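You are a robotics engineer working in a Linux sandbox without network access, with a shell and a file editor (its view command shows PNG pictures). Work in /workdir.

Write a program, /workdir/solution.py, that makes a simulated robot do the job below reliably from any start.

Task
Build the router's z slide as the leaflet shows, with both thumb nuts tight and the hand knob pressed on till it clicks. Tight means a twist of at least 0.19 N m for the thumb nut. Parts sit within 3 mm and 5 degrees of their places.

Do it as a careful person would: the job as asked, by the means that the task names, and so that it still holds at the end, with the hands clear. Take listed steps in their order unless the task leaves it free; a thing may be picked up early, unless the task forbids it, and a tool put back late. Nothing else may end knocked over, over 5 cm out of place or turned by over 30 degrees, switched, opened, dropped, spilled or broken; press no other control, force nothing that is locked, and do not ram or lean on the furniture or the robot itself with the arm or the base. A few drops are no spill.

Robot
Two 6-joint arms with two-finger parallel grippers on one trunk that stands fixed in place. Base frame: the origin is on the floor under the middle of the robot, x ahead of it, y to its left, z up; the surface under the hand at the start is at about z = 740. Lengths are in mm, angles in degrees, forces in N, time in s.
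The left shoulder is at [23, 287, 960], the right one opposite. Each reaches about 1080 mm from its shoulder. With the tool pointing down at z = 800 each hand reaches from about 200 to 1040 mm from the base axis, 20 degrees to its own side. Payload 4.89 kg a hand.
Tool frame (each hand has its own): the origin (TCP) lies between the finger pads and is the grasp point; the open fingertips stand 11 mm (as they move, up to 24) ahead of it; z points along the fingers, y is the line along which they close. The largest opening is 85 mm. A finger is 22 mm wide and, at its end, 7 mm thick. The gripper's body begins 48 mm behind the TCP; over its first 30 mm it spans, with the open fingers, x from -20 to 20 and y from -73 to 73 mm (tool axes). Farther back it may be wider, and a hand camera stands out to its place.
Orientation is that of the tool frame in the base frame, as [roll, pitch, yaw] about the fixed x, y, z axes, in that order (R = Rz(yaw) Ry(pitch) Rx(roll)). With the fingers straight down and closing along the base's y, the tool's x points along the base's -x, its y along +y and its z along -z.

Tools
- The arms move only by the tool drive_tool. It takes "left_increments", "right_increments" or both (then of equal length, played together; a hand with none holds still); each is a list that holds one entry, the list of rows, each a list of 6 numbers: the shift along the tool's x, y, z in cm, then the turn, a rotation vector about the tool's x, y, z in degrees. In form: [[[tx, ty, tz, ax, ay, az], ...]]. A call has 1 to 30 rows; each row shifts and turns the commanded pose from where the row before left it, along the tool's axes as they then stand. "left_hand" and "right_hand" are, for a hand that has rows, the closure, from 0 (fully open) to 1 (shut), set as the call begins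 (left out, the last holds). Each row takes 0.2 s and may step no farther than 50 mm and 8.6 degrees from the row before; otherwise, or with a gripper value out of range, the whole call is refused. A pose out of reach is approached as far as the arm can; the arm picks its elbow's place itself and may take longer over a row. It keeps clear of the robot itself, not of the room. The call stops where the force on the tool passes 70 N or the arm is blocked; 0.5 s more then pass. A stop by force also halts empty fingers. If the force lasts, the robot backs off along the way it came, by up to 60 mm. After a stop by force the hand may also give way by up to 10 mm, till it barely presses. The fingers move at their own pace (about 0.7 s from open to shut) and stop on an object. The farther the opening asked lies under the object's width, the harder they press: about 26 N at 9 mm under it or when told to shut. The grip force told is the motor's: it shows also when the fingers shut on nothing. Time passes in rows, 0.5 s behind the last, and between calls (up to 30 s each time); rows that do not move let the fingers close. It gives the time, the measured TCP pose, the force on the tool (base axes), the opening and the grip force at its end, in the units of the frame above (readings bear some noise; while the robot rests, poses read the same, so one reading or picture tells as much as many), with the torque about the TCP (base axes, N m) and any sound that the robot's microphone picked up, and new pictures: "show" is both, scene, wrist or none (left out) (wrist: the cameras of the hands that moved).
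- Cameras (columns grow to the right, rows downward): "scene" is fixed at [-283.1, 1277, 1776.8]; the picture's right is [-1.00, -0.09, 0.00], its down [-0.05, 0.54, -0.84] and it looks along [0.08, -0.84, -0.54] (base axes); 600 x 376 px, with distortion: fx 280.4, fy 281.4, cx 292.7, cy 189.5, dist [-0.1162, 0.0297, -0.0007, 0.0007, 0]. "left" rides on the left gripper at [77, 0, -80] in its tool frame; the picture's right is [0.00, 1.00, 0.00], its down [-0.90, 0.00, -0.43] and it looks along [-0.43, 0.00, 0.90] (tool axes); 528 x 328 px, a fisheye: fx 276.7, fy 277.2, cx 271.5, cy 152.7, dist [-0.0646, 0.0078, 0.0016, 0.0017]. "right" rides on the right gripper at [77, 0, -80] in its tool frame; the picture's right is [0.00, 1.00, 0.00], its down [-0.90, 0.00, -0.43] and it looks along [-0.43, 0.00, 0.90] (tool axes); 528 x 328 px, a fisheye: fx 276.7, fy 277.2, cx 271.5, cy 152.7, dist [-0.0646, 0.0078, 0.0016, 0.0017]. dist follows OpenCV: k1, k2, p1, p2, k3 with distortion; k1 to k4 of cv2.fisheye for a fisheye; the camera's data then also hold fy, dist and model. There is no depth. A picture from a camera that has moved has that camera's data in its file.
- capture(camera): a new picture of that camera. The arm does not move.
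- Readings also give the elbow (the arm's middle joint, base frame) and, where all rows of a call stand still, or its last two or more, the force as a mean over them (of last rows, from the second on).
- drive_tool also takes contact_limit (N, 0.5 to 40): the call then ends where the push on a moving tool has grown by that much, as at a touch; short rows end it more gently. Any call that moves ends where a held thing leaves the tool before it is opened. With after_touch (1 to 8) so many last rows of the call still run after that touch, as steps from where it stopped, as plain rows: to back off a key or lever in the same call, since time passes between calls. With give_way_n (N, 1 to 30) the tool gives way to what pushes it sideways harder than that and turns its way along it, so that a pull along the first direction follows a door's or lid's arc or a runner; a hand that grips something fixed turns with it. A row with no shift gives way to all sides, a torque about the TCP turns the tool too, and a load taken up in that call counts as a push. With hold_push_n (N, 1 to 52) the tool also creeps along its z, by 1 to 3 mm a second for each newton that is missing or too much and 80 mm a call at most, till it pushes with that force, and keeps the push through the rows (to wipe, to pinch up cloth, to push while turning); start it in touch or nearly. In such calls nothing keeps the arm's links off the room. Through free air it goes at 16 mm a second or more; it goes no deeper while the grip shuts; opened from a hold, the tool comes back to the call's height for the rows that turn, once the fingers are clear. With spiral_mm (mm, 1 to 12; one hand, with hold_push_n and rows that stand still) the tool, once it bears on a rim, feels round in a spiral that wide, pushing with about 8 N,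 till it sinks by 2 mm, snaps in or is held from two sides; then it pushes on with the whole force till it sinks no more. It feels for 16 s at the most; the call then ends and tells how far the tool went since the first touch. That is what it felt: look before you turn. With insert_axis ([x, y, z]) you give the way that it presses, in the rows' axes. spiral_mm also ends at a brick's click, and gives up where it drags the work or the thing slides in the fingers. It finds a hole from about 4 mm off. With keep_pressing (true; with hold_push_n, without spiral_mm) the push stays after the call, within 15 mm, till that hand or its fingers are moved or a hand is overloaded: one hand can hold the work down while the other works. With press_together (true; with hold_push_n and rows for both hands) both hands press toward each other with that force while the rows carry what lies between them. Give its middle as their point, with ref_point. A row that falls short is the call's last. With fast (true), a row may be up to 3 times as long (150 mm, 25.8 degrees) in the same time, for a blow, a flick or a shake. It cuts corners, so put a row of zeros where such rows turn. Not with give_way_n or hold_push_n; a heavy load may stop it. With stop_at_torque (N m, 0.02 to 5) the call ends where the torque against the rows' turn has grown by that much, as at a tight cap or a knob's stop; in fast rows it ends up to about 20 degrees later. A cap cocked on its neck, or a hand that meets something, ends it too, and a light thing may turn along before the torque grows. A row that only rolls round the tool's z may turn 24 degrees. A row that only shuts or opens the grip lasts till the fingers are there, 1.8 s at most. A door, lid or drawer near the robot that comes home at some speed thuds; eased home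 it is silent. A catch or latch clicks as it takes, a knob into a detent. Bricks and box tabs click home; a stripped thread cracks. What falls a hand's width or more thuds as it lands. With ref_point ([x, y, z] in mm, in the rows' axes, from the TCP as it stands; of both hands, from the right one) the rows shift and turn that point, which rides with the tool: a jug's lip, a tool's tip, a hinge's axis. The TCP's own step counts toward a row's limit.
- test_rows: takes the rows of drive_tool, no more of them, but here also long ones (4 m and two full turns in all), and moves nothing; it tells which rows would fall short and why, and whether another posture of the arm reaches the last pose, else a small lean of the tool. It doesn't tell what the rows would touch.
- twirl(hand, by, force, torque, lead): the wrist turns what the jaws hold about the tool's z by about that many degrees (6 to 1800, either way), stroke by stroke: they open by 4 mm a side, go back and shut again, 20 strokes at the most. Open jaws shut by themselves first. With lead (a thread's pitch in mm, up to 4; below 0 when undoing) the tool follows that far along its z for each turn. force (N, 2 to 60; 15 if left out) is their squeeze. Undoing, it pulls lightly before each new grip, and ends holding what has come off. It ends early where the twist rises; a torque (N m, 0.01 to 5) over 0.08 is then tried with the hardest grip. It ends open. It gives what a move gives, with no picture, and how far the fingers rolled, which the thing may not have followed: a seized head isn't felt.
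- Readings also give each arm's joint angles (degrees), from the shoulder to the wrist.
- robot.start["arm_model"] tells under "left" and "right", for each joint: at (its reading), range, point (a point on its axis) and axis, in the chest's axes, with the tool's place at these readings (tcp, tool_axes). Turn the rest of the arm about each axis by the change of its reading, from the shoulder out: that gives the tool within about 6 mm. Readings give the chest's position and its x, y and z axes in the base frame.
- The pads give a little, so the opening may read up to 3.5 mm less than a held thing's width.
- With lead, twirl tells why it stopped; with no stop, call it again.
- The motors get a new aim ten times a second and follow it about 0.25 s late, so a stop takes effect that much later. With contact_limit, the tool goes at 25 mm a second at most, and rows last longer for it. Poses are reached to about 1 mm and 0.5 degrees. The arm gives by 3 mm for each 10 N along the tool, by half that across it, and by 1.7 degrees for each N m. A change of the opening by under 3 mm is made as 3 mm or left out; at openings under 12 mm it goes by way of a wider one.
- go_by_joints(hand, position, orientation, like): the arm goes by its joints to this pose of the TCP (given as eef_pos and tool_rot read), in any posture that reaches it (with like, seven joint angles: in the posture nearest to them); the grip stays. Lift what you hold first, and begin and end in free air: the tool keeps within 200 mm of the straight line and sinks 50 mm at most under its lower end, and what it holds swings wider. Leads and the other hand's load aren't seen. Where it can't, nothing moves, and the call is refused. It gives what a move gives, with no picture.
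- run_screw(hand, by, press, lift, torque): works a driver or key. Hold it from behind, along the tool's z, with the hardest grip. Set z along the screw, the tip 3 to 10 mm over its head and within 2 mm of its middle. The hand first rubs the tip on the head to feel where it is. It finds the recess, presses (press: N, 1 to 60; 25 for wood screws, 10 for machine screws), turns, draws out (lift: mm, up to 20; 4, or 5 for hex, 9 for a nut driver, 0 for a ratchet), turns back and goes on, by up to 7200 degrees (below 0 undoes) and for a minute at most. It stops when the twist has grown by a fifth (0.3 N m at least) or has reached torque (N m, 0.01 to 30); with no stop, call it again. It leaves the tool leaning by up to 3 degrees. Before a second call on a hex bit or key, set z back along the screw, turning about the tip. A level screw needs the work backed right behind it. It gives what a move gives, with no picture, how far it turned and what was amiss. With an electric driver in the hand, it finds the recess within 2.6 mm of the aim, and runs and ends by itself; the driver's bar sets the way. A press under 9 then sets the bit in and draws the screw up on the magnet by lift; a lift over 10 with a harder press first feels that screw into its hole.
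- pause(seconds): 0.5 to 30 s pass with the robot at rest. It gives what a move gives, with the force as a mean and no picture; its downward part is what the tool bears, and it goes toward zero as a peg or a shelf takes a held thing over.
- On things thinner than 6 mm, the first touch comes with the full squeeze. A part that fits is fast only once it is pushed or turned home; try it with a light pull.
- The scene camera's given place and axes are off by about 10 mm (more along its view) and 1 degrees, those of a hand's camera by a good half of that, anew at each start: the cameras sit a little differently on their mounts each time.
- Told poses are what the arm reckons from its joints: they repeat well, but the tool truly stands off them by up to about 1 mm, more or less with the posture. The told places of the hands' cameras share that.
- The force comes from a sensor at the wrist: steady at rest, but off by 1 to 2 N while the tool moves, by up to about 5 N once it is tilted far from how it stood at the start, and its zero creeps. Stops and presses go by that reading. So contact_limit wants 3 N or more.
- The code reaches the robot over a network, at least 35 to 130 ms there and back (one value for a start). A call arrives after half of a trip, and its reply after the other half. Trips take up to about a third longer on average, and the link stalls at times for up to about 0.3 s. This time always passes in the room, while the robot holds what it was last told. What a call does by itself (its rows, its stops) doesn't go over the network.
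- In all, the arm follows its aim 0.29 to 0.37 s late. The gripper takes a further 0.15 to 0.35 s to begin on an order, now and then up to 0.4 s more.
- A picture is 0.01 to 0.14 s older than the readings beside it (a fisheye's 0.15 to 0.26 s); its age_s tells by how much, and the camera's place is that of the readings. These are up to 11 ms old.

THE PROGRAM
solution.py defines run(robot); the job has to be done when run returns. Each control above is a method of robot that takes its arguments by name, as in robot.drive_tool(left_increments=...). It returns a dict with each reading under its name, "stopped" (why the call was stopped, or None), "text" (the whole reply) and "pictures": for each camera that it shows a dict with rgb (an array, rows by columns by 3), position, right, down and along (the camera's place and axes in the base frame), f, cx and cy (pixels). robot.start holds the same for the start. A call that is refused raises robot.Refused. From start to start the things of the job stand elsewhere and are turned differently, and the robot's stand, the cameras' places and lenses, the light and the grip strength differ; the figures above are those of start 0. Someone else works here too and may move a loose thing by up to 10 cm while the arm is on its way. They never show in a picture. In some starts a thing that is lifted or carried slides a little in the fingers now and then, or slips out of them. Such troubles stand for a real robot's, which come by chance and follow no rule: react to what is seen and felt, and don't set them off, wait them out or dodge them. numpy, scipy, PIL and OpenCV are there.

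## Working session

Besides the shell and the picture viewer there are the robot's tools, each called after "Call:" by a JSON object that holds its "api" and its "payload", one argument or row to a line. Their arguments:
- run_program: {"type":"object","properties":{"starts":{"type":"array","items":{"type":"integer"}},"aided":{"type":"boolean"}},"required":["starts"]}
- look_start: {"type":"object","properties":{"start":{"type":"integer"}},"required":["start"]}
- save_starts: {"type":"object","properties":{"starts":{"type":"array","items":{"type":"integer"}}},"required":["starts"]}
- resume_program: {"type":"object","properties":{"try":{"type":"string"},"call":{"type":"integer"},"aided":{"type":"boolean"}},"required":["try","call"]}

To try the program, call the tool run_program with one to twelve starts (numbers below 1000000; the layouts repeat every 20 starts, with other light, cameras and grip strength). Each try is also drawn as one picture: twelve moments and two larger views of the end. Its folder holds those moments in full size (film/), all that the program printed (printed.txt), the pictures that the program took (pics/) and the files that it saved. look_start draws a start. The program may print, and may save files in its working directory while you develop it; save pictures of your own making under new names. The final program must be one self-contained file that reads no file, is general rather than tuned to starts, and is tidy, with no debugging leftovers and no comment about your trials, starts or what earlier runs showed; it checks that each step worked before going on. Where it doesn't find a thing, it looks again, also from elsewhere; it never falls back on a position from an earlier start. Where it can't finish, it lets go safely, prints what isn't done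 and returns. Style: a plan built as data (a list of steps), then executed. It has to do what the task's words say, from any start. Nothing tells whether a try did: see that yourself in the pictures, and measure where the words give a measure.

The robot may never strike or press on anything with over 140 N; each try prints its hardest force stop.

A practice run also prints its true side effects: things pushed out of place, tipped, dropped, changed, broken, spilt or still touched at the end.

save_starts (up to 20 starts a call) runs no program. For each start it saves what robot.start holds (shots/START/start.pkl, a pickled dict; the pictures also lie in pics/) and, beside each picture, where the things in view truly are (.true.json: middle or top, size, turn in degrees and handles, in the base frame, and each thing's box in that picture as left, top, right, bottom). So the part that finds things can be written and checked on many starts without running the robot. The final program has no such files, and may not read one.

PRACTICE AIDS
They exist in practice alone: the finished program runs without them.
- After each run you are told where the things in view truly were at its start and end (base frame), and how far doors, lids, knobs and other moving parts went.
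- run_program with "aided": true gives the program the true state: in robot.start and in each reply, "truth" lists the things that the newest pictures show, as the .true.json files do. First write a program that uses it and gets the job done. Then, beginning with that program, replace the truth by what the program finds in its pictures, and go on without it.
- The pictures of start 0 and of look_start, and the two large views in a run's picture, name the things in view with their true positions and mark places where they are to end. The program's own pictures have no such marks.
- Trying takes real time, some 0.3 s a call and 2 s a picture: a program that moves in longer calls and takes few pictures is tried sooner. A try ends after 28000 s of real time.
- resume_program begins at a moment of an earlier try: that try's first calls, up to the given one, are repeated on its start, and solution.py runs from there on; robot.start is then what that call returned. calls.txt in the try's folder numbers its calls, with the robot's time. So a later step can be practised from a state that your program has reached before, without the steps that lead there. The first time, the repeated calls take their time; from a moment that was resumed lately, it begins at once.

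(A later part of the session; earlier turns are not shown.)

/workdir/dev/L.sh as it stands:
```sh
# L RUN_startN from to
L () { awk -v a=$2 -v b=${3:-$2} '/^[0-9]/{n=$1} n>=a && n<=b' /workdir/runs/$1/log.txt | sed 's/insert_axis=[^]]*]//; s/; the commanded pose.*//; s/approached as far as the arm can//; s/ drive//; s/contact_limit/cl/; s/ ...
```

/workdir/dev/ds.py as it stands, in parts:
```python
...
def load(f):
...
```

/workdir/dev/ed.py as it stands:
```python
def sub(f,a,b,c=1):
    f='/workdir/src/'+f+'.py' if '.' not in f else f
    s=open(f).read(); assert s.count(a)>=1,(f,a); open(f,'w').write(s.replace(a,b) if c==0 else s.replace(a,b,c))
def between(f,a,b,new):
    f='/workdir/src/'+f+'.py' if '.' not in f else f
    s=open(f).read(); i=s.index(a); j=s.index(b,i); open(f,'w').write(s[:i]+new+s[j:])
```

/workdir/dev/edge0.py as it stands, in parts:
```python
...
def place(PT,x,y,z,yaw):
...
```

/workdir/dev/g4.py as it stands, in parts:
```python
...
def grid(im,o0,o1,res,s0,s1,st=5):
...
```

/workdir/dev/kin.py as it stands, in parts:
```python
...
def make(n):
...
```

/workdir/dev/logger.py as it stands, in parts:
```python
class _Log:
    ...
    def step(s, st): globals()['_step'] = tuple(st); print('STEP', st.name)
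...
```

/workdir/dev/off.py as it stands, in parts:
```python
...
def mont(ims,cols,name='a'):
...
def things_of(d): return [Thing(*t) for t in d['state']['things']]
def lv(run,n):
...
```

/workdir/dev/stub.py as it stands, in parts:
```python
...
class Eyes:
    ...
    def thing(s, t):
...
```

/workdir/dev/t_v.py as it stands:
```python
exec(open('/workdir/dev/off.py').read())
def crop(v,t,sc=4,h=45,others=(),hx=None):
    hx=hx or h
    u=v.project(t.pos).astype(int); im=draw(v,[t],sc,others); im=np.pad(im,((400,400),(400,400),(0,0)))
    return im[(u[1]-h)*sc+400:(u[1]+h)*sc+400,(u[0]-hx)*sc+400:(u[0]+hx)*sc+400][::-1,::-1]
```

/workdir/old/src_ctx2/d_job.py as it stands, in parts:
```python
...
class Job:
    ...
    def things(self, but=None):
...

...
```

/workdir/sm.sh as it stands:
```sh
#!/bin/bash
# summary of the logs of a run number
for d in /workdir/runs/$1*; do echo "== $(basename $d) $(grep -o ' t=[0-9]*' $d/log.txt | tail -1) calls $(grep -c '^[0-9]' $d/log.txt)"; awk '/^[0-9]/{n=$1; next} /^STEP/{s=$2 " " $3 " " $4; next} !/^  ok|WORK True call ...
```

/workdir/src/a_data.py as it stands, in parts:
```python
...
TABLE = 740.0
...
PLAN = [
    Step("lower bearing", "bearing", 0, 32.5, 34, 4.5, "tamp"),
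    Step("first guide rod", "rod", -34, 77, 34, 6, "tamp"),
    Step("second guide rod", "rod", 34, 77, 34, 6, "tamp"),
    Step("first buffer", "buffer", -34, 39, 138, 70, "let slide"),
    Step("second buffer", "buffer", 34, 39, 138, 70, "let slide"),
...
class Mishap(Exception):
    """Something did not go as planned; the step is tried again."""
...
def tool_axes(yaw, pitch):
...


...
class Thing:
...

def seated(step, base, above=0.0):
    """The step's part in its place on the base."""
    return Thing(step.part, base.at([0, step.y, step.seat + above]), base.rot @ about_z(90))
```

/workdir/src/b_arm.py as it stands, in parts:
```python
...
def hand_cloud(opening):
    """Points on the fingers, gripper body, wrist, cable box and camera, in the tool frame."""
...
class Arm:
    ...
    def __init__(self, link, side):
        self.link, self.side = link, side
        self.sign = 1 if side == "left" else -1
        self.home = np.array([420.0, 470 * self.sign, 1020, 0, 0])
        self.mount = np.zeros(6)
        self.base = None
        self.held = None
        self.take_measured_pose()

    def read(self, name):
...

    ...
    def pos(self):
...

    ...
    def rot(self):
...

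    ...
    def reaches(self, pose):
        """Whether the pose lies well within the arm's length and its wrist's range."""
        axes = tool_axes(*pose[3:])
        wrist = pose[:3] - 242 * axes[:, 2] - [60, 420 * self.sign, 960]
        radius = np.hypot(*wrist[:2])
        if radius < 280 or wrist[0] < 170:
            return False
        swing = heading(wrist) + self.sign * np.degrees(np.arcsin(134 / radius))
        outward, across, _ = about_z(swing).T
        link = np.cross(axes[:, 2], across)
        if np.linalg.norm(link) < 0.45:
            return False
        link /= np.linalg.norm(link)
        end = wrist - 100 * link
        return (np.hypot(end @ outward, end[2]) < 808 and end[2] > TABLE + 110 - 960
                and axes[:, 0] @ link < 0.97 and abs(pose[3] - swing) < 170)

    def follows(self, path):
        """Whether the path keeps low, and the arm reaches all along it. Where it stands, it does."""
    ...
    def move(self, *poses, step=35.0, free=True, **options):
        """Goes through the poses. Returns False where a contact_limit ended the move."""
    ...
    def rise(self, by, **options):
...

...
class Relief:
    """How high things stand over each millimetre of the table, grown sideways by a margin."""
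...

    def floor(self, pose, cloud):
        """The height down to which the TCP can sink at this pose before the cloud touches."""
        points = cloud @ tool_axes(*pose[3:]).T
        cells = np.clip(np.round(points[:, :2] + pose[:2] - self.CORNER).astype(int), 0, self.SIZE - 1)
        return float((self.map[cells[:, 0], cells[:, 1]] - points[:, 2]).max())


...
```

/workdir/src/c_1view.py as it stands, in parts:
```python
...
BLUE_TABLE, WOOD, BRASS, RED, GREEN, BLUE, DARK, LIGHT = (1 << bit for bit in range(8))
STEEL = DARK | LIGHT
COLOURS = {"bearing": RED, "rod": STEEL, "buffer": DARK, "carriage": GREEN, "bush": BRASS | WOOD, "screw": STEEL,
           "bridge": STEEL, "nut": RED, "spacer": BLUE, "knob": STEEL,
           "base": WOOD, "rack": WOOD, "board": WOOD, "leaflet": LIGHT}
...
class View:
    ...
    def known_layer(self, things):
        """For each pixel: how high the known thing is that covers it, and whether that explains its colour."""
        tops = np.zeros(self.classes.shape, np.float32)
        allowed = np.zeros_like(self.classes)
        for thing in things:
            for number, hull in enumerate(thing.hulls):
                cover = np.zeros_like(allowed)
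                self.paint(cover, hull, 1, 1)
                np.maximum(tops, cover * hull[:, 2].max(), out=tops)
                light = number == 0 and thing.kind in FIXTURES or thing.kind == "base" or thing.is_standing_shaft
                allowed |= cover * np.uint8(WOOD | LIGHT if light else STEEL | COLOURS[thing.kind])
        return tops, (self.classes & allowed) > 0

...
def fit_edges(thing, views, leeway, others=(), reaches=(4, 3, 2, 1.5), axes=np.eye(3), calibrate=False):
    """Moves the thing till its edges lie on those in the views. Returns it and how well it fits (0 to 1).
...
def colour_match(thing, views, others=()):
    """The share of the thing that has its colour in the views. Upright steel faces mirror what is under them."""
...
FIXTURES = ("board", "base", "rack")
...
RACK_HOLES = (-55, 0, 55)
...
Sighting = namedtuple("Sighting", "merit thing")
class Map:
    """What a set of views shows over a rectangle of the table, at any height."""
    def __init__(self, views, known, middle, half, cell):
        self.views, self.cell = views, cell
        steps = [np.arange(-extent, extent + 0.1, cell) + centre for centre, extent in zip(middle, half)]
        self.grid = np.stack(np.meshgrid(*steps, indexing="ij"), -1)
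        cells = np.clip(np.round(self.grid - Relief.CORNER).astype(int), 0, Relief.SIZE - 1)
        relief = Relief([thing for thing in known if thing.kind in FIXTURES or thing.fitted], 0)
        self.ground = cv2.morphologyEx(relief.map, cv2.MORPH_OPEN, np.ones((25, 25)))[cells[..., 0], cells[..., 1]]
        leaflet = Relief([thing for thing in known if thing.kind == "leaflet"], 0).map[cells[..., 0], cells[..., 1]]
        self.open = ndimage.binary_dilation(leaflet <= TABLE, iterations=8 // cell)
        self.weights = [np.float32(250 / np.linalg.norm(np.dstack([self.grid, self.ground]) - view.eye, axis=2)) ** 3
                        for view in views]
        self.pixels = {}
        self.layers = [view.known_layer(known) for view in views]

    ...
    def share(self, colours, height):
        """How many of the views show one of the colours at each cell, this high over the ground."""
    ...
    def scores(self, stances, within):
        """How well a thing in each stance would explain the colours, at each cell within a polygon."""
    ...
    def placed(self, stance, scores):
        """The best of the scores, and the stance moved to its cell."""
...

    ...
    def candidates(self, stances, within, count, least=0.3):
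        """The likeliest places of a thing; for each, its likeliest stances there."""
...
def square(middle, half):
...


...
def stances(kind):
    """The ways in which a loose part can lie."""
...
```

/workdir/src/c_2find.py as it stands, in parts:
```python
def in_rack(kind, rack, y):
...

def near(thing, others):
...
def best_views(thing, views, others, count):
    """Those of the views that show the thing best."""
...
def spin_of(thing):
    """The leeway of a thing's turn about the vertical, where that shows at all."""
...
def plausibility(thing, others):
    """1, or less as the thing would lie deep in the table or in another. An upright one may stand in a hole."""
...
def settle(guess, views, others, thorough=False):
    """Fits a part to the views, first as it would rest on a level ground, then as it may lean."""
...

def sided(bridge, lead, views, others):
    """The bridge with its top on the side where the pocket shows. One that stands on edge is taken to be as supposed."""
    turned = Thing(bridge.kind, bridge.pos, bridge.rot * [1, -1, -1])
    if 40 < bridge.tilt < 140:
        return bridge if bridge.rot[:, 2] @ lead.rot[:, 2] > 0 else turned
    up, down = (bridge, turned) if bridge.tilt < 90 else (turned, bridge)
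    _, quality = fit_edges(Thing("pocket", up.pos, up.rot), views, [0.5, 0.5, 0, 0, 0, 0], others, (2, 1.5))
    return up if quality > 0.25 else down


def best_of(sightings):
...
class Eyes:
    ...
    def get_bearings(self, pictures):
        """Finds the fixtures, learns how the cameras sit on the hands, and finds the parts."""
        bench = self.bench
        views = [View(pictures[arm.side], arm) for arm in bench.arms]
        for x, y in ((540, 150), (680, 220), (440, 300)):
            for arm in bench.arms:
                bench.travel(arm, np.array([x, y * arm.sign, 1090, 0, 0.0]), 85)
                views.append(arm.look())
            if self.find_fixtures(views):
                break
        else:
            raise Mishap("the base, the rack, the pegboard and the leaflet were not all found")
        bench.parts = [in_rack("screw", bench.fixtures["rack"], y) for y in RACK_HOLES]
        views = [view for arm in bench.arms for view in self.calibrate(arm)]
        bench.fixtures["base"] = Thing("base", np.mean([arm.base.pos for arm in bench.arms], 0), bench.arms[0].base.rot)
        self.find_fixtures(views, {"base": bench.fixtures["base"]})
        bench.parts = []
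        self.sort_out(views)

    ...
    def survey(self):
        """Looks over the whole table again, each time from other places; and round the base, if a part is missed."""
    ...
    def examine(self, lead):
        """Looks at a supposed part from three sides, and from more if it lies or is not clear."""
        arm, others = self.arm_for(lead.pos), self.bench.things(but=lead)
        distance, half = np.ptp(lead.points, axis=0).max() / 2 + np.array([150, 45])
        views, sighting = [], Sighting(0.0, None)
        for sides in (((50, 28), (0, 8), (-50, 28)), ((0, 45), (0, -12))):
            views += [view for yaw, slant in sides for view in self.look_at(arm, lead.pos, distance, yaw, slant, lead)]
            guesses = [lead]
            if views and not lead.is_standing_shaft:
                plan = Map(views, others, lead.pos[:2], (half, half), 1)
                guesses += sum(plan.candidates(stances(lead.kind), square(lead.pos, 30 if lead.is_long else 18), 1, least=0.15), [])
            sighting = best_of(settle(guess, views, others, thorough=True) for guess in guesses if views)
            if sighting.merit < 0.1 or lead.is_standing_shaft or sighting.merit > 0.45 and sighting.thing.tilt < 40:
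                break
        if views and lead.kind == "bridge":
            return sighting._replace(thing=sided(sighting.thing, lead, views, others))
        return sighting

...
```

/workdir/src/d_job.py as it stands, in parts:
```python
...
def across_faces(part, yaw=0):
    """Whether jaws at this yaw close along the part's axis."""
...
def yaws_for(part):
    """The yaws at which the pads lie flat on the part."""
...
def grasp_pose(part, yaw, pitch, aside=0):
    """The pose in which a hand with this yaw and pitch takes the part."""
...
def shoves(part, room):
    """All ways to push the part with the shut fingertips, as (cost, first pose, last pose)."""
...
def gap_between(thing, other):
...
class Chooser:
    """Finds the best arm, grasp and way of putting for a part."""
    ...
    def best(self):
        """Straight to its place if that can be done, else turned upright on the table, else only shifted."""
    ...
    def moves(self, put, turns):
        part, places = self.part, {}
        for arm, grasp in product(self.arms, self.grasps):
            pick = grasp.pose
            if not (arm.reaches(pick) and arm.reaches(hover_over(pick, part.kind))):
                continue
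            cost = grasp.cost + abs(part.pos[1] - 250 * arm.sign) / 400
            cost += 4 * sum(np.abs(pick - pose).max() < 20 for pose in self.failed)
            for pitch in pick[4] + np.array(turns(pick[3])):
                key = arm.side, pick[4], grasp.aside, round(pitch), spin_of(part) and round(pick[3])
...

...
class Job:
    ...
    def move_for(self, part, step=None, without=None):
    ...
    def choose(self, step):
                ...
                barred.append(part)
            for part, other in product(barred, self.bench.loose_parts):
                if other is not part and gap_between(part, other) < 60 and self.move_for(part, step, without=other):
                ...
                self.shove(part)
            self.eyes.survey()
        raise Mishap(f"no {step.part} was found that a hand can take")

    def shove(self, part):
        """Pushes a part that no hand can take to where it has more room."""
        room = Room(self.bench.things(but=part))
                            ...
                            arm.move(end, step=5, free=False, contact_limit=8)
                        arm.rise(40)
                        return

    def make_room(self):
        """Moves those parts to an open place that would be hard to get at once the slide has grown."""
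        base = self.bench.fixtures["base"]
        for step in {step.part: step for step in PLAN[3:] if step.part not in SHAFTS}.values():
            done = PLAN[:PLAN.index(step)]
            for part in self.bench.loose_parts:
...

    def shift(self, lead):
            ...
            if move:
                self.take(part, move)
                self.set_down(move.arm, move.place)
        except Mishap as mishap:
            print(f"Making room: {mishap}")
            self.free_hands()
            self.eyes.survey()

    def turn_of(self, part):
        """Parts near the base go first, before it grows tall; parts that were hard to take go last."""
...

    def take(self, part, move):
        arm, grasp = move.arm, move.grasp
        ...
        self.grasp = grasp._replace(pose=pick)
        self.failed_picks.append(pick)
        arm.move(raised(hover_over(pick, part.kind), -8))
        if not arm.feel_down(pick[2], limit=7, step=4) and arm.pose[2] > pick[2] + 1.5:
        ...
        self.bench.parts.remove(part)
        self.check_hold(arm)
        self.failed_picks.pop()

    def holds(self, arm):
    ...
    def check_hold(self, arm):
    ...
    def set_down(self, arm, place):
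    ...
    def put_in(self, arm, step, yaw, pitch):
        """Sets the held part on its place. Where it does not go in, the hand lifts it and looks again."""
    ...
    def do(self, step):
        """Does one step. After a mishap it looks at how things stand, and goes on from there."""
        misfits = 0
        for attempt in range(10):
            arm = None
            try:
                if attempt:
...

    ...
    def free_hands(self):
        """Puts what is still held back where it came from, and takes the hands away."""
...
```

View /workdir/v/a.png

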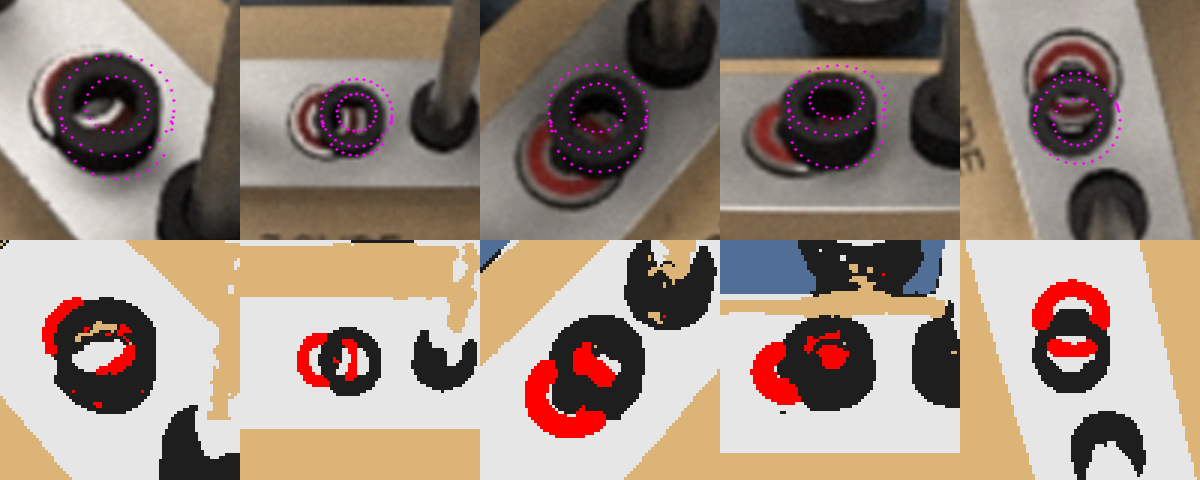

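```bash
cd /workdir/dev && cat > /tmp/a.py <<'E'
exec(open('/workdir/dev/t_v.py').read())
run='025_start60'
V=[lv(run,n) for n in (254,257,260,264,267)]
T=things_of(V[0].d)
print([(t.kind,t.pos.round(),t.fitted) for t in T if np.linalg.norm(t.pos[:2]-[793,-7])<60])
plan=Map(V,T,np.array([792,-9.]),(55,55),1)
for g in sum(plan.candidates(stances('buffer'),square([792,-9],18),1,least=.15),[]):
    m,t=settle(g,V,T,True); print(g.pos,round(g.tilt),'->',round(m,2),t.pos,round(t.tilt))
sc=plan.scores(stances('buffer'),square([792,-9],18))
for s,l in zip(stances('buffer'),sc):
    a,b=plan.placed(s,l); print(round(a,2),b.pos,round(b.tilt))
mont([cv2.resize((plan.share(DARK,h)*255).astype(np.uint8),None,fx=3,fy=3) for h in (0,4,10,12)]+[cv2.resize(((plan.ground-740)*4).astype(np.uint8),None,fx=3,fy=3)],5)
E
OMP_NUM_THREADS=1 python3 /tmp/a.py
```

```text
[('base', array([795.,   1., 740.]), False), ('bearing', array([795.,   0., 773.]), True), ('rod', array([794., -32., 817.]), True), ('rod', array([794.,  36., 817.]), True), ('buffer', array([794., -32., 779.]), True)]
[791. -10. 784.] 90 -> 0.22 [792.31  -8.9  783.67] 72
0.14 [790. -11. 779.] 0
0.19 [788. -12. 784.] 90
0.27 [788.  -8. 784.] 90
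0.33 [789. -10. 784.] 90
0.38 [791. -10. 784.] 90
0.35 [793. -10. 784.] 90
0.27 [793. -10. 784.] 90
```

View /workdir/v/a.png

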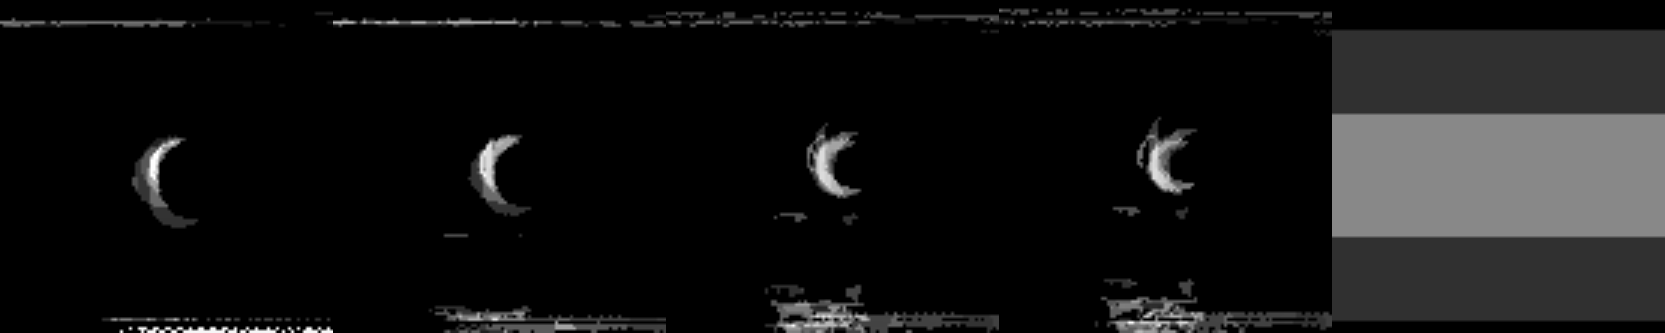

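```bash
cd /workdir && PYTHONPATH=dev python3 - <<'E'
from ed import *
sub('c_1view','''                allowed |= cover * np.uint8(WOOD | LIGHT if light else STEEL | COLOURS[thing.kind])''',
'''                steel = LIGHT if thing.kind == "bearing" and thing.fitted else STEEL
                allowed |= cover * np.uint8(WOOD | LIGHT if light else steel | COLOURS[thing.kind])''')
sub('c_2find','''def sided(''','''def in_other_stances(part, views, others):
    """Fits a part that may have caught on something, in each of its stances about where it seems to be."""
    others = near(part, others)
    views = best_views(part, views, others, 5)
    for stance in stances(part.kind)[::3 if part.is_long else 1]:
        guess = Thing(part.kind, part.pos, stance.rot)
        seen, quality = fit_edges(guess, views, [5, 5, 5, 10, 10, spin_of(guess)], others, (9, 7, 5, 4, 3, 2, 1.5))
        yield Sighting(0.9 * quality * plausibility(seen, others) * colour_match(seen, views, others), seen)


def sided(''')
sub('c_2find','''        if views and lead.kind == "bridge":
''','''        if 0.1 < sighting.merit < 0.4 and not lead.is_standing_shaft:
            sighting = best_of([sighting, *in_other_stances(sighting.thing, views, others)])
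        if views and lead.kind == "bridge":
''')
sub('b_arm','''        if radius < 280 or wrist[0] < 170:
            return False
''','''        if radius < 280 or wrist[0] < 170 or np.hypot(wrist[0] - 360, wrist[1] + 890 * self.sign) < 220:
            return False
''')
E
cd dev; cat >> /tmp/a.py <<'E'
t=Thing('buffer',np.array([792.3,-8.9,783.7]),np.eye(3))
for m,s in in_other_stances(t,V,T): print(round(m,2),s.pos,round(s.tilt))
E
OMP_NUM_THREADS=1 python3 /tmp/a.py | tail -17
```

```text
[('base', array([795.,   1., 740.]), False), ('bearing', array([795.,   0., 773.]), True), ('rod', array([794., -32., 817.]), True), ('rod', array([794.,  36., 817.]), True), ('buffer', array([794., -32., 779.]), True)]
[792.  -6. 779.] 0 -> 0.56 [792.49  -4.68 779.03] 0
[791.  -7. 784.] 90 -> 0.26 [791.61  -6.9  785.08] 81
0.52 [792.  -6. 779.] 0
0.47 [790.  -6. 784.] 90
0.48 [789.  -6. 784.] 90
0.48 [790.  -7. 784.] 90
0.48 [791.  -7. 784.] 90
0.5 [791.  -7. 784.] 90
0.5 [792.  -7. 784.] 90
0.29 [791.37  -4.56 782.04] 33
0.24 [789.35  -5.31 784.63] 102
0.22 [789.82  -6.17 784.24] 100
0.17 [790.37  -8.43 784.61] 94
0.2 [791.76  -7.55 784.61] 90
0.18 [792.77  -7.16 780.58] 84
0.23 [791.85  -4.82 781.11] 60
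```

```bash
cd /workdir && PYTHONPATH=dev python3 - <<'E'
from ed import *
sub('c_2find','''        seen, quality = fit_edges(guess, views, [5, 5, 5, 10, 10, spin_of(guess)], others, (9, 7, 5, 4, 3, 2, 1.5))
''','''        seen, _ = fit_edges(guess, views, [5, 5, 5, 0, 0, spin_of(guess)], others, (12, 9, 7, 5, 4, 3))
        seen, quality = fit_edges(seen, views, [3, 3, 3, 10, 10, spin_of(guess)], others, (4, 3, 2, 2, 1.5, 1.5))
''')
E
cd dev; OMP_NUM_THREADS=1 python3 /tmp/a.py | tail -7; cd ..; source dev/L.sh; ./sm.sh 024_start47 150 12;  ./sm.sh 024_start44 170 40 | tail -32
```

```text
0.6 [791.73  -5.21 780.83] 1
0.22 [788.49  -5.17 784.83] 94
0.21 [790.51  -5.99 782.66] 92
0.17 [790.36  -8.45 784.62] 94
0.24 [791.48  -6.07 780.82] 87
0.21 [792.57  -6.75 781.17] 89
0.21 [792.41  -4.88 781.72] 85
== 024_start47  t=3456 calls 1674
170 [first buffer ] DROP [695. 72. 909.]
170 first buffer: dropped on purpose
181 SEAT 0.00 dz None None
252 [second buffer ] DROP [686. 122. 915.]
252 second buffer: dropped on purpose
264 SEAT 0.00 dz None None
297 NO MOVE
297 NO MOVE
297 SHOVE buffer calls 0
330 NO MOVE
330 NO MOVE
330 SHOVE buffer calls 0
294 MOVE left pick [702 45 771 117 0] a 7 w 10 place [446 267 771 90 0] cost 18
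322 MOVE left pick [435 260 767 -1 32] a 0 w 20.0 place [454 275 757 60 -58] cost 21
354 DROP [644. 191. 910.]
354 second buffer: dropped on purpose
365 SEAT 0.00 dz None None
432 [carriage ] DROP [634. 151. 925.]
432 carriage: dropped on purpose
442 SEAT 0.00 dz None None
459 MISSING 1
478 MISSING 1
524 [first bush ] MOVE left pick [513 187 767 -18 36] a 0 w 22.0 place [496 140 784 -45 -47] cost 17
605 [second bush ] PRESS bush 1.8
662 [top bridge ] DROP [649. 146. 933.]
662 top bridge: dropped on purpose
670 SEAT 0.12 dz 39.0 None
687 MISSING 1
707 MISSING 1
714 EXAM 0.00 bridge [409. 600.5 814.8] T97/180 err [-410. 491.5 67.8]
720 EXAM 0.05 bridge [896. 308.4 814. ] T90/180 err [ 77. 199.4 67. ]
726 EXAM 0.01 bridge [628.3 104.2 970. ] T90/180 err [-190.7 -4.8 223. ]
754 NO MOVE
762 EXAM 0.00 bridge [ 436.5 -102.9 814. ] T90/180 err [-382.5 -211.9 67. ]
768 SHOVE bridge calls 6
797 MOVE left pick [778 126 765 58 36] a -40 w 40 place [524 140 867 0 -54] cost 29
802 top bridge: stopped in row 10 (left hand): the arm was blocked (forearm on something outside)
810 SEAT 0.10 dz 39.1 None
837 MOVE left pick [ 793 149 762 -123 -60] a 0 w 40 place [496 145 840 -90 30] cost 45
838 top bridge: a pose was out of reach
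846 SEAT 0.10 dz 38.8 None
882 MOVE left pick [778 126 765 57 36] a -40 w 40 place [524 140 867 0 -54] cost 33
887 top bridge: stopped in row 10 (left hand): the arm was blocked (forearm on something outside)
895 SEAT 0.10 dz 39.6 None
```

```bash
cd /workdir; source dev/L.sh; W=260 L 024_start44 798 803;  W=260 L 024_start44 838 838; ./sm.sh 024_start44 170 90 | tail -n +41 | grep -v "SEAT\|MISSING" | head -20; ls runs/024_start44 | grep -v pkl; grep -n "^802\|^803" runs/024_start44/calls.txt | cut -c1-200
```

```text
798 l hand=0.39 d=[10,-55,-9] t=1771.3 p=[777,125,867] r=[-179,36,-122] f=[-0,0,-1] w=52.5 g=0.0 
799 l d=[35,0,49] t=1773.4 p=[777,125,806] r=[-179,36,-122] f=[-0,0,-1] w=52.5 g=0.1 [bridge [806,171,747] -123/180] 
800 l PIC confirm new take
  ok CONF q 0.61 shift [-0.3 -0.2 -0. ] bridge [806.2 170.4 747. ] T180/180 err [ 0.2 -0.6 -0. ]
801 l d=[5,0,6] t=1774.7 p=[777,125,798] r=[179,36,-122] f=[-0,0,-1] w=52.5 g=0.1 [bridge [806,171,747] -123/180] 
802 l cl=7 d=[19,-0,26] t=1777.9 p=[787,124,795] r=[-178,36,-121] f=[-0,0,-2] w=52.5 g=0.0 [bridge [806,171,747] -123/180] the left forearm leant on something,up to 80 N hardest press of base,trunk or arm so far: 80 N stops so far: 1 row 10 (left hand): the ar
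top bridge: row 10 (left hand): the arm was blocked (forearm on something outside)
803 l d=[-79,-0,-108] t=1780.7 p=[787,124,930] r=[-180,36,-122] f=[-0,0,-2] w=52.5 g=0.1 hardest press of base,trunk or arm so far: 80 N stops so far: 1
838 l hand=0.39 d=[-31,-1,-16] t=1855.7 p=[792,150,867] r=[-179,-57,59] f=[-0,0,-3] w=52.5 g=0.0 left hand out of reach,: row 20 (row 20: the arm would meet the robot's body; short by 1.0 mm and 3.0 degrees) hardest press of base,trunk or arm so far: 80 N stop
top bridge: a pose was out of reach
923 MOVE left pick [778 126 765 57 36] a -40 w 40 place [524 140 867 0 -54] cost 37
928 top bridge: stopped in row 10 (left hand): the arm was blocked (forearm on something outside)
965 MOVE left pick [778 126 765 58 36] a -40 w 40 place [524 140 867 0 -54] cost 41
970 top bridge: stopped in row 10 (left hand): the arm was blocked (forearm on something outside)
1012 MOVE left pick [ 793 149 762 -122 -60] a 0 w 40 place [506 155 840 -90 30] cost 45
1014 top bridge: stopped in row 5 (left hand): the arm was blocked
1055 MOVE left pick [ 793 150 762 -123 -60] a 0 w 40 place [506 155 840 -90 30] cost 45
1057 top bridge: stopped in row 5 (left hand): the arm was blocked
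1102 MOVE left pick [ 793 149 762 -123 -60] a 0 w 40 place [506 155 840 -90 30] cost 45
1104 top bridge: stopped in row 5 (left hand): the arm was blocked
1146 MOVE left pick [ 793 150 762 -123 -60] a 0 w 40 place [506 155 840 -90 30] cost 45
1148 top bridge: stopped in row 5 (left hand): the arm was blocked
1150 Stopped: too many tries. Not done: top bridge, upper bearing, first thumb nut, second thumb nut, spacer, hand knob.
calls.txt
film
film.png
log.txt
pics
printed.txt
solution.py
802:802 1777.9 s drive_tool
803:803 1780.7 s drive_tool
```

```bash
cd /workdir; python3 - <<'E'
import pickle,glob,numpy as np
np.set_printoptions(suppress=True,precision=2,linewidth=200)
d=pickle.load(open(sorted(glob.glob('shots/*/start.pkl'))[0],'rb'))
m=d['arm_model']['left']
for k,v in m.items():
    if k=='joints':
        for j in v: print(j)
    else: print(k,v)
print(d['left_eef_pos'],d['left_elbow'])
E
```

```text
at [15.65, 6.09, 0.0, 83.08, 89.21, 89.99, 15.68]
range [[-170.0, 170.0], [-95.0, 112.0], [0.0, 0.0], [2.0, 164.0], [-66.0, 273.0], [-170.0, 170.0], [-175.0, 175.0]]
point [[60.0, 420.0, 0.0], [22.8, 287.1, 0.0], [22.8, 287.1, 0.0], [101.5, 401.1, 422.6], [478.9, 295.3, 428.3], [444.7, 173.0, 428.3], [541.0, 146.0, 328.3]]
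axis [[0.0, 0.0, -1.0], [0.2698, 0.9629, 0.0], [0.0, 0.0, 0.0], [0.2698, 0.9629, 0.0], [-0.2698, -0.9629, 0.0], [0.9629, -0.2698, 0.0007], [-0.0006, 0.0004, 1.0]]
slides [False, False, False, False, False, False, False]
tcp [541.1, 146.0, 186.3]
tool_axes [[-1.0, -0.0004, -0.0006], [-0.0004, 1.0, -0.0004], [0.0006, -0.0004, -1.0]]
[541.3, 146.1, 1146.2] [101.9, 401.0, 1383.1]
```

View /workdir/start0/pics/000_scene.png

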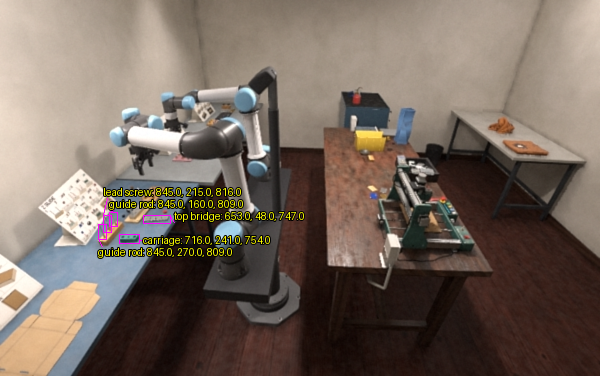

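```bash
cd /workdir && PYTHONPATH=dev python3 - <<'E'
from ed import *
sub('b_arm','''        end = wrist - 100 * link
        return (np.hypot(end @ outward, end[2]) < 808 and end[2] > TABLE + 110 - 960
                and axes[:, 0] @ link < 0.97 and abs(pose[3] - swing) < 170)
''','''        end = wrist - 100 * link
        joints = np.array([wrist, end, end + 70 * self.sign * across, end + 140 * self.sign * across]) + shoulder
        return (np.hypot(end @ outward, end[2]) < 808 and axes[:, 0] @ link < 0.97 and abs(pose[3] - swing) < 170
                and (joints[:, 2] > np.maximum(self.skyline.under(joints) + 50, TABLE + 110)).all())
''')
sub('b_arm','''        """Whether the pose lies well within the arm's length and its wrist's range."""
        axes = tool_axes(*pose[3:])
        wrist = pose[:3] - 242 * axes[:, 2] - [60, 420 * self.sign, 960]
''','''        """Whether the pose lies well within the arm's range, with its wrist clear of tall things and the parked arm."""
        axes, shoulder = tool_axes(*pose[3:]), np.array([60, 420 * self.sign, 960])
        wrist = pose[:3] - 242 * axes[:, 2] - shoulder
''')
sub('b_arm','''        self.base = None
        self.held''','''        self.skyline = Relief([], 0)
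        self.base = None
        self.held''')
sub('b_arm','''    def floor(self, pose, cloud):
        """The height down to which the TCP can sink at this pose before the cloud touches."""
        points = cloud @ tool_axes(*pose[3:]).T
        cells = np.clip(np.round(points[:, :2] + pose[:2] - self.CORNER).astype(int), 0, self.SIZE - 1)
        return float((self.map[cells[:, 0], cells[:, 1]] - points[:, 2]).max())
''','''    def under(self, points):
        cells = np.clip(np.round(points[..., :2] - self.CORNER).astype(int), 0, self.SIZE - 1)
        return self.map[cells[..., 0], cells[..., 1]]

    def floor(self, pose, cloud):
        """The height down to which the TCP can sink at this pose before the cloud touches."""
        points = cloud @ tool_axes(*pose[3:]).T
        return float((self.under(points[:, :2] + pose[:2]) - points[:, 2]).max())
''')
sub('c_1view','''        cells = np.clip(np.round(self.grid - Relief.CORNER).astype(int), 0, Relief.SIZE - 1)
        relief = Relief([thing for thing in known if thing.kind in FIXTURES or thing.fitted], 0)
        self.ground = cv2.morphologyEx(relief.map, cv2.MORPH_OPEN, np.ones((25, 25)))[cells[..., 0], cells[..., 1]]
        leaflet = Relief([thing for thing in known if thing.kind == "leaflet"], 0).map[cells[..., 0], cells[..., 1]]
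''','''        relief = Relief([thing for thing in known if thing.kind in FIXTURES or thing.fitted], 0)
        relief.map = cv2.morphologyEx(relief.map, cv2.MORPH_OPEN, np.ones((25, 25)))
        self.ground = relief.under(self.grid)
        leaflet = Relief([thing for thing in known if thing.kind == "leaflet"], 0).under(self.grid)
''')
sub('c_2find','''        bench.parts = [in_rack("screw", bench.fixtures["rack"], y) for y in RACK_HOLES]
''','''        bench.parts = [in_rack("screw", bench.fixtures["rack"], y) for y in RACK_HOLES]
        for arm in bench.arms:
            arm.skyline = Relief([*bench.things(), heap_on(bench.fixtures["base"])], 45)
''')
sub('a_data','''def seated(''','''def heap_on(base):
    return Thing("heap", base.pos, base.rot)


def seated(''')
sub('d_job','''        base = self.bench.fixtures["base"]
        self.bench.unsure = [Thing("heap", base.pos, base.rot)]
''','''        self.bench.unsure = [heap_on(self.bench.fixtures["base"])]
''')
sub('d_job','''            cost = grasp.cost + abs(part.pos[1] - 250 * arm.sign) / 400
            cost += 4 * sum(np.abs(pick - pose).max() < 20 for pose in self.failed)
''','''            failures = sum(np.abs(pick - pose).max() < 20 for pose in self.failed)
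            if failures > 1:
                continue
            cost = grasp.cost + abs(part.pos[1] - 250 * arm.sign) / 400 + 4 * failures
''')
sub('d_job','''                self.take(part, move)
                self.set_down(move.arm, move.place)
        except''','''                self.make(move, part)
        except''')
sub('d_job','''    def take(self, part, move):''','''    def make(self, move, part, step=None):
        """The move's grasp counts as failed until the part is let go where it should be."""
        self.failed_picks.append(move.grasp.pose)
        self.take(part, move)
        if move.final:
            self.put_in(move.arm, step, *move.place[3:])
        else:
            self.set_down(move.arm, move.place)
        self.failed_picks.pop()

    def take(self, part, move):''')
sub('d_job','''        self.failed_picks.append(pick)
''','')
sub('d_job','''        self.check_hold(arm)
        self.failed_picks.pop()
''','''        self.check_hold(arm)
''')
sub('d_job','''            self.take(part, move)
            if move.final:
                self.put_in(move.arm, step, *move.place[3:])
                return move.arm
            self.set_down(move.arm, move.place)
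''','''            self.make(move, part, step)
            if move.final:
                return move.arm
''')
E
cat > dev/t_ch.py <<'E'
# helpers: a Job from a logged picture's state
exec(open('/workdir/dev/t_v.py').read()); exec(compile(open('/workdir/src/d_job.py').read(),'d_job','exec'))
def job_at(run,n):
    d=load(f'/workdir/runs/{run}/p{n}.pkl')
    class R: start=d['read']
    j=Job(R); T=things_of(d); b=j.bench
    b.fixtures={t.kind:t for t in T if t.kind in (*FIXTURES,'leaflet')}; b.parts=[t for t in T if t.kind not in b.fixtures]
    for a in b.arms:
        a.base=Thing('base',d['state']['arms'][a.side]['base'],b.fixtures['base'].rot); a.pose=a.home.copy()
        a.skyline=Relief([*b.fixtures.values(),heap_on(a.base)]+[in_rack('screw',b.fixtures['rack'],y) for y in RACK_HOLES],45)
    return j,d
def show(m): return m and f"{m.arm.side} pick {m.grasp.pose.round()} a {m.grasp.aside} w {m.grasp.width} place {m.place.round()} final {m.final} cost {m.cost:.0f}"
E
cd dev; cat > /tmp/a.py <<'E'
exec(open('/workdir/dev/t_ch.py').read())
import glob
run='024_start47'; n=max(int(re.findall(r'p(\d+)',f)[-1]) for f in glob.glob(f'/workdir/runs/{run}/p*.pkl') if int(re.findall(r'p(\d+)',f)[-1])<=305)
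j,d=job_at(run,n); b=j.bench
p=min((t for t in b.parts if t.kind=='buffer'),key=lambda t:abs(t.pos[0]-752)); print(p.pos,p.rot[:,2],p.tilt)
print([(t.kind,t.pos.round()) for t in b.things() if np.linalg.norm(t.pos[:2]-p.pos[:2])<180])
c=Chooser(b.arms,p,PLAN[4],b.things(but=p)); print(len(c.grasps),yaws_for(p))
for g in sorted(c.grasps,key=lambda g:g.cost)[:8]: print(g.pose.round(),g.aside,[a.reaches(g.pose) for a in b.arms])
print(show(c.best())); S=sorted(shoves(p,c.room),key=lambda s:s[0]); print(len(S),S[:2])
E
OMP_NUM_THREADS=1 python3 /tmp/a.py
```

```text
[750.28  67.69 749.99] [-1.   0.1 -0. ] 90.00000057913994
[('base', array([694., 100., 740.])), ('leaflet', array([854.,  92., 740.])), ('bearing', array([694., 100., 772.])), ('rod', array([693.,  66., 817.])), ('rod', array([693., 134., 817.])), ('buffer', array([693.,  66., 779.])), ('bush', array([759.,  43., 757.])), ('bush', array([821.,  16., 758.])), ('spacer', array([780., -16., 745.])), ('buffer', array([750.,  68., 750.]))]
0 [np.float64(174.52982172517707), np.float64(-5.470178274822928), np.float64(84.52982172517704), np.float64(-95.47017827482296)]
None
0 []
```

```bash
cd /workdir/dev; cat >> /tmp/a.py <<'E'
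bush=[t for t in b.parts if t.kind=='bush' and t.pos[0]<770][0]
O=[t for t in b.things(but=p) if t is not bush]
c=Chooser(b.arms,p,PLAN[4],O); print('without',len(c.grasps))
for g in sorted(c.grasps,key=lambda g:g.cost)[:8]: print(g.pose.round(),g.aside,[a.reaches(g.pose) for a in b.arms])
for yaw in yaws_for(p):
    print(round(yaw),[ (pt,a,round(c.room.floor(q,hand_cloud(26 if not across_faces(p,yaw) else 16),1)-q[2])) for pt in (-32,-16,0,16,32) for a in (0,7,-7) for q in [grasp_pose(p,yaw,pt,a)] if c.room.floor(q,hand_cloud(26 if not across_faces(p,yaw) else 16),1)-q[2]<12])
print(len(list(shoves(p,c.room))))
E
OMP_NUM_THREADS=1 python3 /tmp/a.py | tail -n +6
```

```text
without 1
[767.  66. 767.  -5. -32.] 7 [np.False_, np.False_]
175 [(16, 0, 8), (16, 7, 5), (16, -7, 9)]
-5 [(-32, 0, 4), (-32, 7, 0), (-32, -7, 9), (-16, 0, 12), (-16, -7, 10)]
85 [(-32, 0, 11), (-32, -7, 11), (-16, 7, 9)]
-95 [(16, -7, 9), (32, 0, 11), (32, 7, 11)]
9
```

```bash
cd /workdir && PYTHONPATH=dev python3 - <<'E'
from ed import *
between('d_job','''            for part, other in product(barred, self.bench.loose_parts):''','''            self.eyes.survey()
        raise Mishap(f"no {step.part} was found''','''            for part in barred:
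                beside = [other for other in self.bench.loose_parts if other is not part and gap_between(part, other) < 60]
                barring = [other for other in beside if self.move_for(part, step, without=other)]
                if not barring and self.shove(part):
                    break
                for other in filter(None, map(self.eyes.check_on, barring or beside)):
                    move = self.move_for(other)
                    if move:
                        return other, move
''')
sub('d_job','''        """Pushes a part that no hand can take to where it has more room."""''','''        """Pushes a part that no hand can take to where it has more room. Returns False if there is no way to."""''')
sub('d_job','''                        arm.rise(40)
                        return
''','''                        arm.rise(40)
                        return True
        return False
''')
sub('d_job','''        misfits = 0
        for attempt in range(10):
            arm = None
''','''        misfits, last_survey = 0, self.eyes.surveys + 12
        for attempt in range(10):
            arm = None
''')
sub('d_job','''                self.free_hands()
        raise Mishap("too many tries")''','''                self.free_hands()
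                if self.eyes.surveys > last_survey:
                    break
        raise Mishap("too many tries")''')
E
sed -n '/def choose/,/def shove/p' src/d_job.py | tail -18; cat dev/t_surv.py; grep -n "search_base" runs/024_start52/log.txt runs/024_start42/log.txt | awk -F: '{print $1,$3}' | awk '{printf "%s ", $2} END{print ""}' | cut -c1-600
```

```text
            for part in self.eyes.each(step.part, self.turn_of):
                move = self.move_for(part, step)
                if move:
                    return part, move
                barred.append(part)
            for part in barred:
                beside = [other for other in self.bench.loose_parts if other is not part and gap_between(part, other) < 60]
                barring = [other for other in beside if self.move_for(part, step, without=other)]
                if not barring and self.shove(part):
                    break
                for other in filter(None, map(self.eyes.check_on, barring or beside)):
                    move = self.move_for(other)
                    if move:
                        return other, move
            self.eyes.survey()
        raise Mishap(f"no {step.part} was found that a hand can take")

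    def shove(self, part):
# replays surveys of runs
exec(open('/workdir/dev/t_v.py').read())
import os,resource
def surveys(run):
    pics=[]
    for line in open(f'/workdir/runs/{run}/log.txt'):
        m=re.match(r'(\d+) . PIC (.*)',line)
        if m: pics=pics+[int(m[1])] if 'look_round' in m[2] else []
        if 'SURVEY' in line and pics: yield pics; pics=[]
def resurvey(run,pics,after=None):
    d=load(f'/workdir/runs/{run}/p{pics[-1]}.pkl'); first='calibrate' in d['by']
    nxt=[f for f in files(run) if int(re.findall(r'p(\d+)\.pkl',f)[0])>pics[-1]]
    D=[load(f'/workdir/runs/{run}/p{n}.pkl') for n in pics]
    M={}
    if first:
        for f in nxt[:60]:
            e=load(f); M.setdefault(e['side'],e['state']['mount'])
            if len(M)==2: break
    V=[mkview(e,M.get(e['side'],e['state']['mount'])) for e in D]
    T=things_of(load(nxt[0]) if first else d)
    class B(Bench):
        def __init__(s): s.fixtures={t.kind:t for t in T if t.kind in (*FIXTURES,'leaflet')}; s.parts=[] if first else [t for t in T if t.kind not in s.fixtures]
    e=Eyes(B()); e.sort_out(V)
    TR={(t['name'],tuple(t['centre'])):t for v in V for t in v.d['truth'] or []}
    return e,V,list(TR.values())
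def report(e,TR):
    s=''
    for p in e.bench.loose_parts:
        x,er=nearest(TR,p)
        if np.linalg.norm(er)>6 or x and min(abs(p.tilt-x['tilt']),abs(180-p.tilt-x['tilt']))>30: s+=f" {p.kind}{p.pos.round().astype(int).tolist()}T{p.tilt:.0f}/{x and x['tilt']} e{np.linalg.norm(er):.0f}"
    return f"{len(e.bench.parts)} parts; wrong:{s}; doubt "+' '.join(f"{p.kind}{p.pos.round().astype(int).tolist()}".replace(' ','') for p in e.doubtful if e.missing(p.kind))
if __name__=='__main__':
    for run in sys.argv[1:]:
        S=list(surveys(run)); k=os.environ.get('N')
        for pics in ([S[int(i)] for i in k.split()] if k else S):
            t0=time.time(); e,V,TR=resurvey(run,pics)
            print(run,pics[-1],report(e,TR),f'{time.time()-t0:.0f}s',resource.getrusage(0).ru_maxrss//1000,'MB',flush=True)
198 201 204 209 213 217 589 592 595 600 604 608 635 638 641 646 649 652 673 676 679 683 686 689 729 732 735 740 743 746 777 780 783 788 791 794 821 824 827 830 833 836 856 859 862 867 870 873 643 646 649 653 657 660 690 693 697 702 705 708 739 742 745 750 753 756 787 790 793 798 801 805 826 829 833 838 841 844 
```

```bash
cd /workdir/dev && cat > t_aloft.py <<'E'
# cases in which search_base ran; hull of unexplained colour
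exec(open('/workdir/dev/t_surv.py').read().split("if __name__")[0])
def searches(run):
    pics=[];prev=[]
    for line in open(f'/workdir/runs/{run}/log.txt'):
        m=re.match(r'(\d+) . PIC (.*)',line)
        if m:
            if 'search_base' in m[2]: pics.append(int(m[1]))
            elif 'look_round' in m[2]: prev=prev[-7:]+[int(m[1])]
        if 'SURVEY' in line and pics: yield prev,pics; pics=[]
def case(run,far,close):
    V=[lv(run,n) for n in close+far]; T=things_of(V[len(close)-1].d)
    TR=list({(t['name'],tuple(t['centre'])):t for v in V for t in v.d['truth'] or [] if t['name'] in NAMES}.values())
    lost=[x for x in TR if not any(t.kind==NAMES[x['name']] and np.linalg.norm(t.pos-x['centre'])<10 for t in T)]
    return V,T,lost
if __name__=='__main__':
    for run in sys.argv[1:]:
        seen=set()
        for far,close in searches(run):
            V,T,lost=case(run,far,close); k=str([(NAMES[x['name']],[int(c) for c in x['centre']],x['yaw'],x['tilt']) for x in lost])
            if k not in seen: print(run,close[-1],len(far),len(close),k)
            seen.add(k)
E
OMP_NUM_THREADS=1 python3 t_aloft.py $(cd ../runs; grep -l search_base 02[2-5]*/log.txt | cut -d/ -f1)
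```

```text
024_start42 660 8 6 [('bridge', [704, -1, 896], 98.0, 33)]
024_start42 708 8 6 [('bridge', [704, -1, 896], 98.0, 33), ('bridge', [704, 0, 896], 98.0, 33)]
024_start42 756 8 6 [('bridge', [705, 0, 895], 97.0, 34), ('bridge', [703, 1, 893], 97.0, 13), ('bridge', [695, 0, 873], 90.0, 0), ('bridge', [704, 0, 896], 98.0, 33)]
024_start42 805 8 6 [('bridge', [695, 0, 873], 90.0, 0)]
024_start44 478 8 6 [('carriage', [413, 161, 764], -94.0, 168), ('nut', [413, 194, 749], -175.0, 12)]
024_start44 707 8 6 [('bridge', [819, 109, 747], -107.0, 180)]
024_start46 328 8 6 [('buffer', [-374, 465, 10], -117.0, 90)]
024_start52 217 8 6 [('buffer', [471, -69, 750], 48.0, 90)]
024_start52 608 8 6 [('bridge', [597, 0, 823], -155.0, 0)]
024_start56 356 8 6 [('buffer', [939, 837, 10], -152.0, 90)]
024_start56 393 8 6 []
025_start60 251 8 6 [('buffer', [793, -7, 781], -162.0, 180)]
025_start65 473 8 6 [('screw', [826, -57, 749], 112.0, 95)]
```

```bash
cd /workdir/dev && cat > /tmp/a.py <<'E'
exec(open('/workdir/dev/t_aloft.py').read().split("if __name__=='__main__':\n    for run in sys.argv[1:]:\n        seen")[0])
ims=[]
for run,last in (('024_start42',660),('024_start52',608)):
    far,close=[s for s in searches(run) if s[1][-1]==last][0]
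    V,T,lost=case(run,far,close); x=lost[0]; kind=NAMES[x['name']]
    base=[t for t in T if t.kind=='base'][0]
    plan=Map(V,T,base.pos[:2],(110,150),2); plan.ground[:]=TABLE
    H=np.arange(4,200,4); vol=np.array([plan.share(COLOURS[kind],h) for h in H])
    a=cv2.resize(V[0].rgb.astype(np.uint8)[::-1,::-1,::-1][20:300,110:420],(244,220)); b=cv2.resize(V[4].rgb.astype(np.uint8)[::-1,::-1,::-1][20:300,110:420],(244,220))
    g=lambda m,s:cv2.cvtColor(cv2.resize((m*255).astype(np.uint8),s),8)
    ims.append(np.hstack([a,b,g(vol.max(0)[::-1,::-1],(300,220)),g(vol.max(1)[::-1,::-1],(300,220))]))
    m=ndimage.uniform_filter(vol,3)>0.55; L,n=ndimage.label(m); s=ndimage.sum(m,L,range(1,n+1))
    for k in np.argsort(-s)[:3]:
        P=np.argwhere(L==k+1); P=np.c_[plan.grid[P[:,1],P[:,2]],TABLE+H[P[:,0]]]; w,v=np.linalg.eigh(np.cov(P.T)); print(run,len(P),P.mean(0).round(),np.sqrt(12*w).round(),v[:,2].round(2),x['centre'])
mont(ims,1)
E
OMP_NUM_THREADS=1 python3 /tmp/a.py
```

```text
024_start42 12622 [704.   3. 907.] [ 31.  61. 161.] [ 0.12 -0.99  0.05] [704.0, -1.0, 896.0]
024_start42 514 [799. -75. 933.] [11. 20. 43.] [0.09 0.99 0.09] [704.0, -1.0, 896.0]
024_start42 91 [694. -51. 778.] [ 5. 12. 24.] [-0.59 -0.29  0.75] [704.0, -1.0, 896.0]
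024_start52 11129 [616.   4. 818.] [ 37.  72. 174.] [-0.89 -0.39  0.24] [597.0, 0.0, 823.0]
024_start52 327 [ 604. -119.  934.] [ 9. 23. 33.] [-0.32  0.95 -0.02] [597.0, 0.0, 823.0]
024_start52 195 [571. -87. 923.] [ 9. 13. 27.] [-0.31  0.75 -0.58] [597.0, 0.0, 823.0]
```

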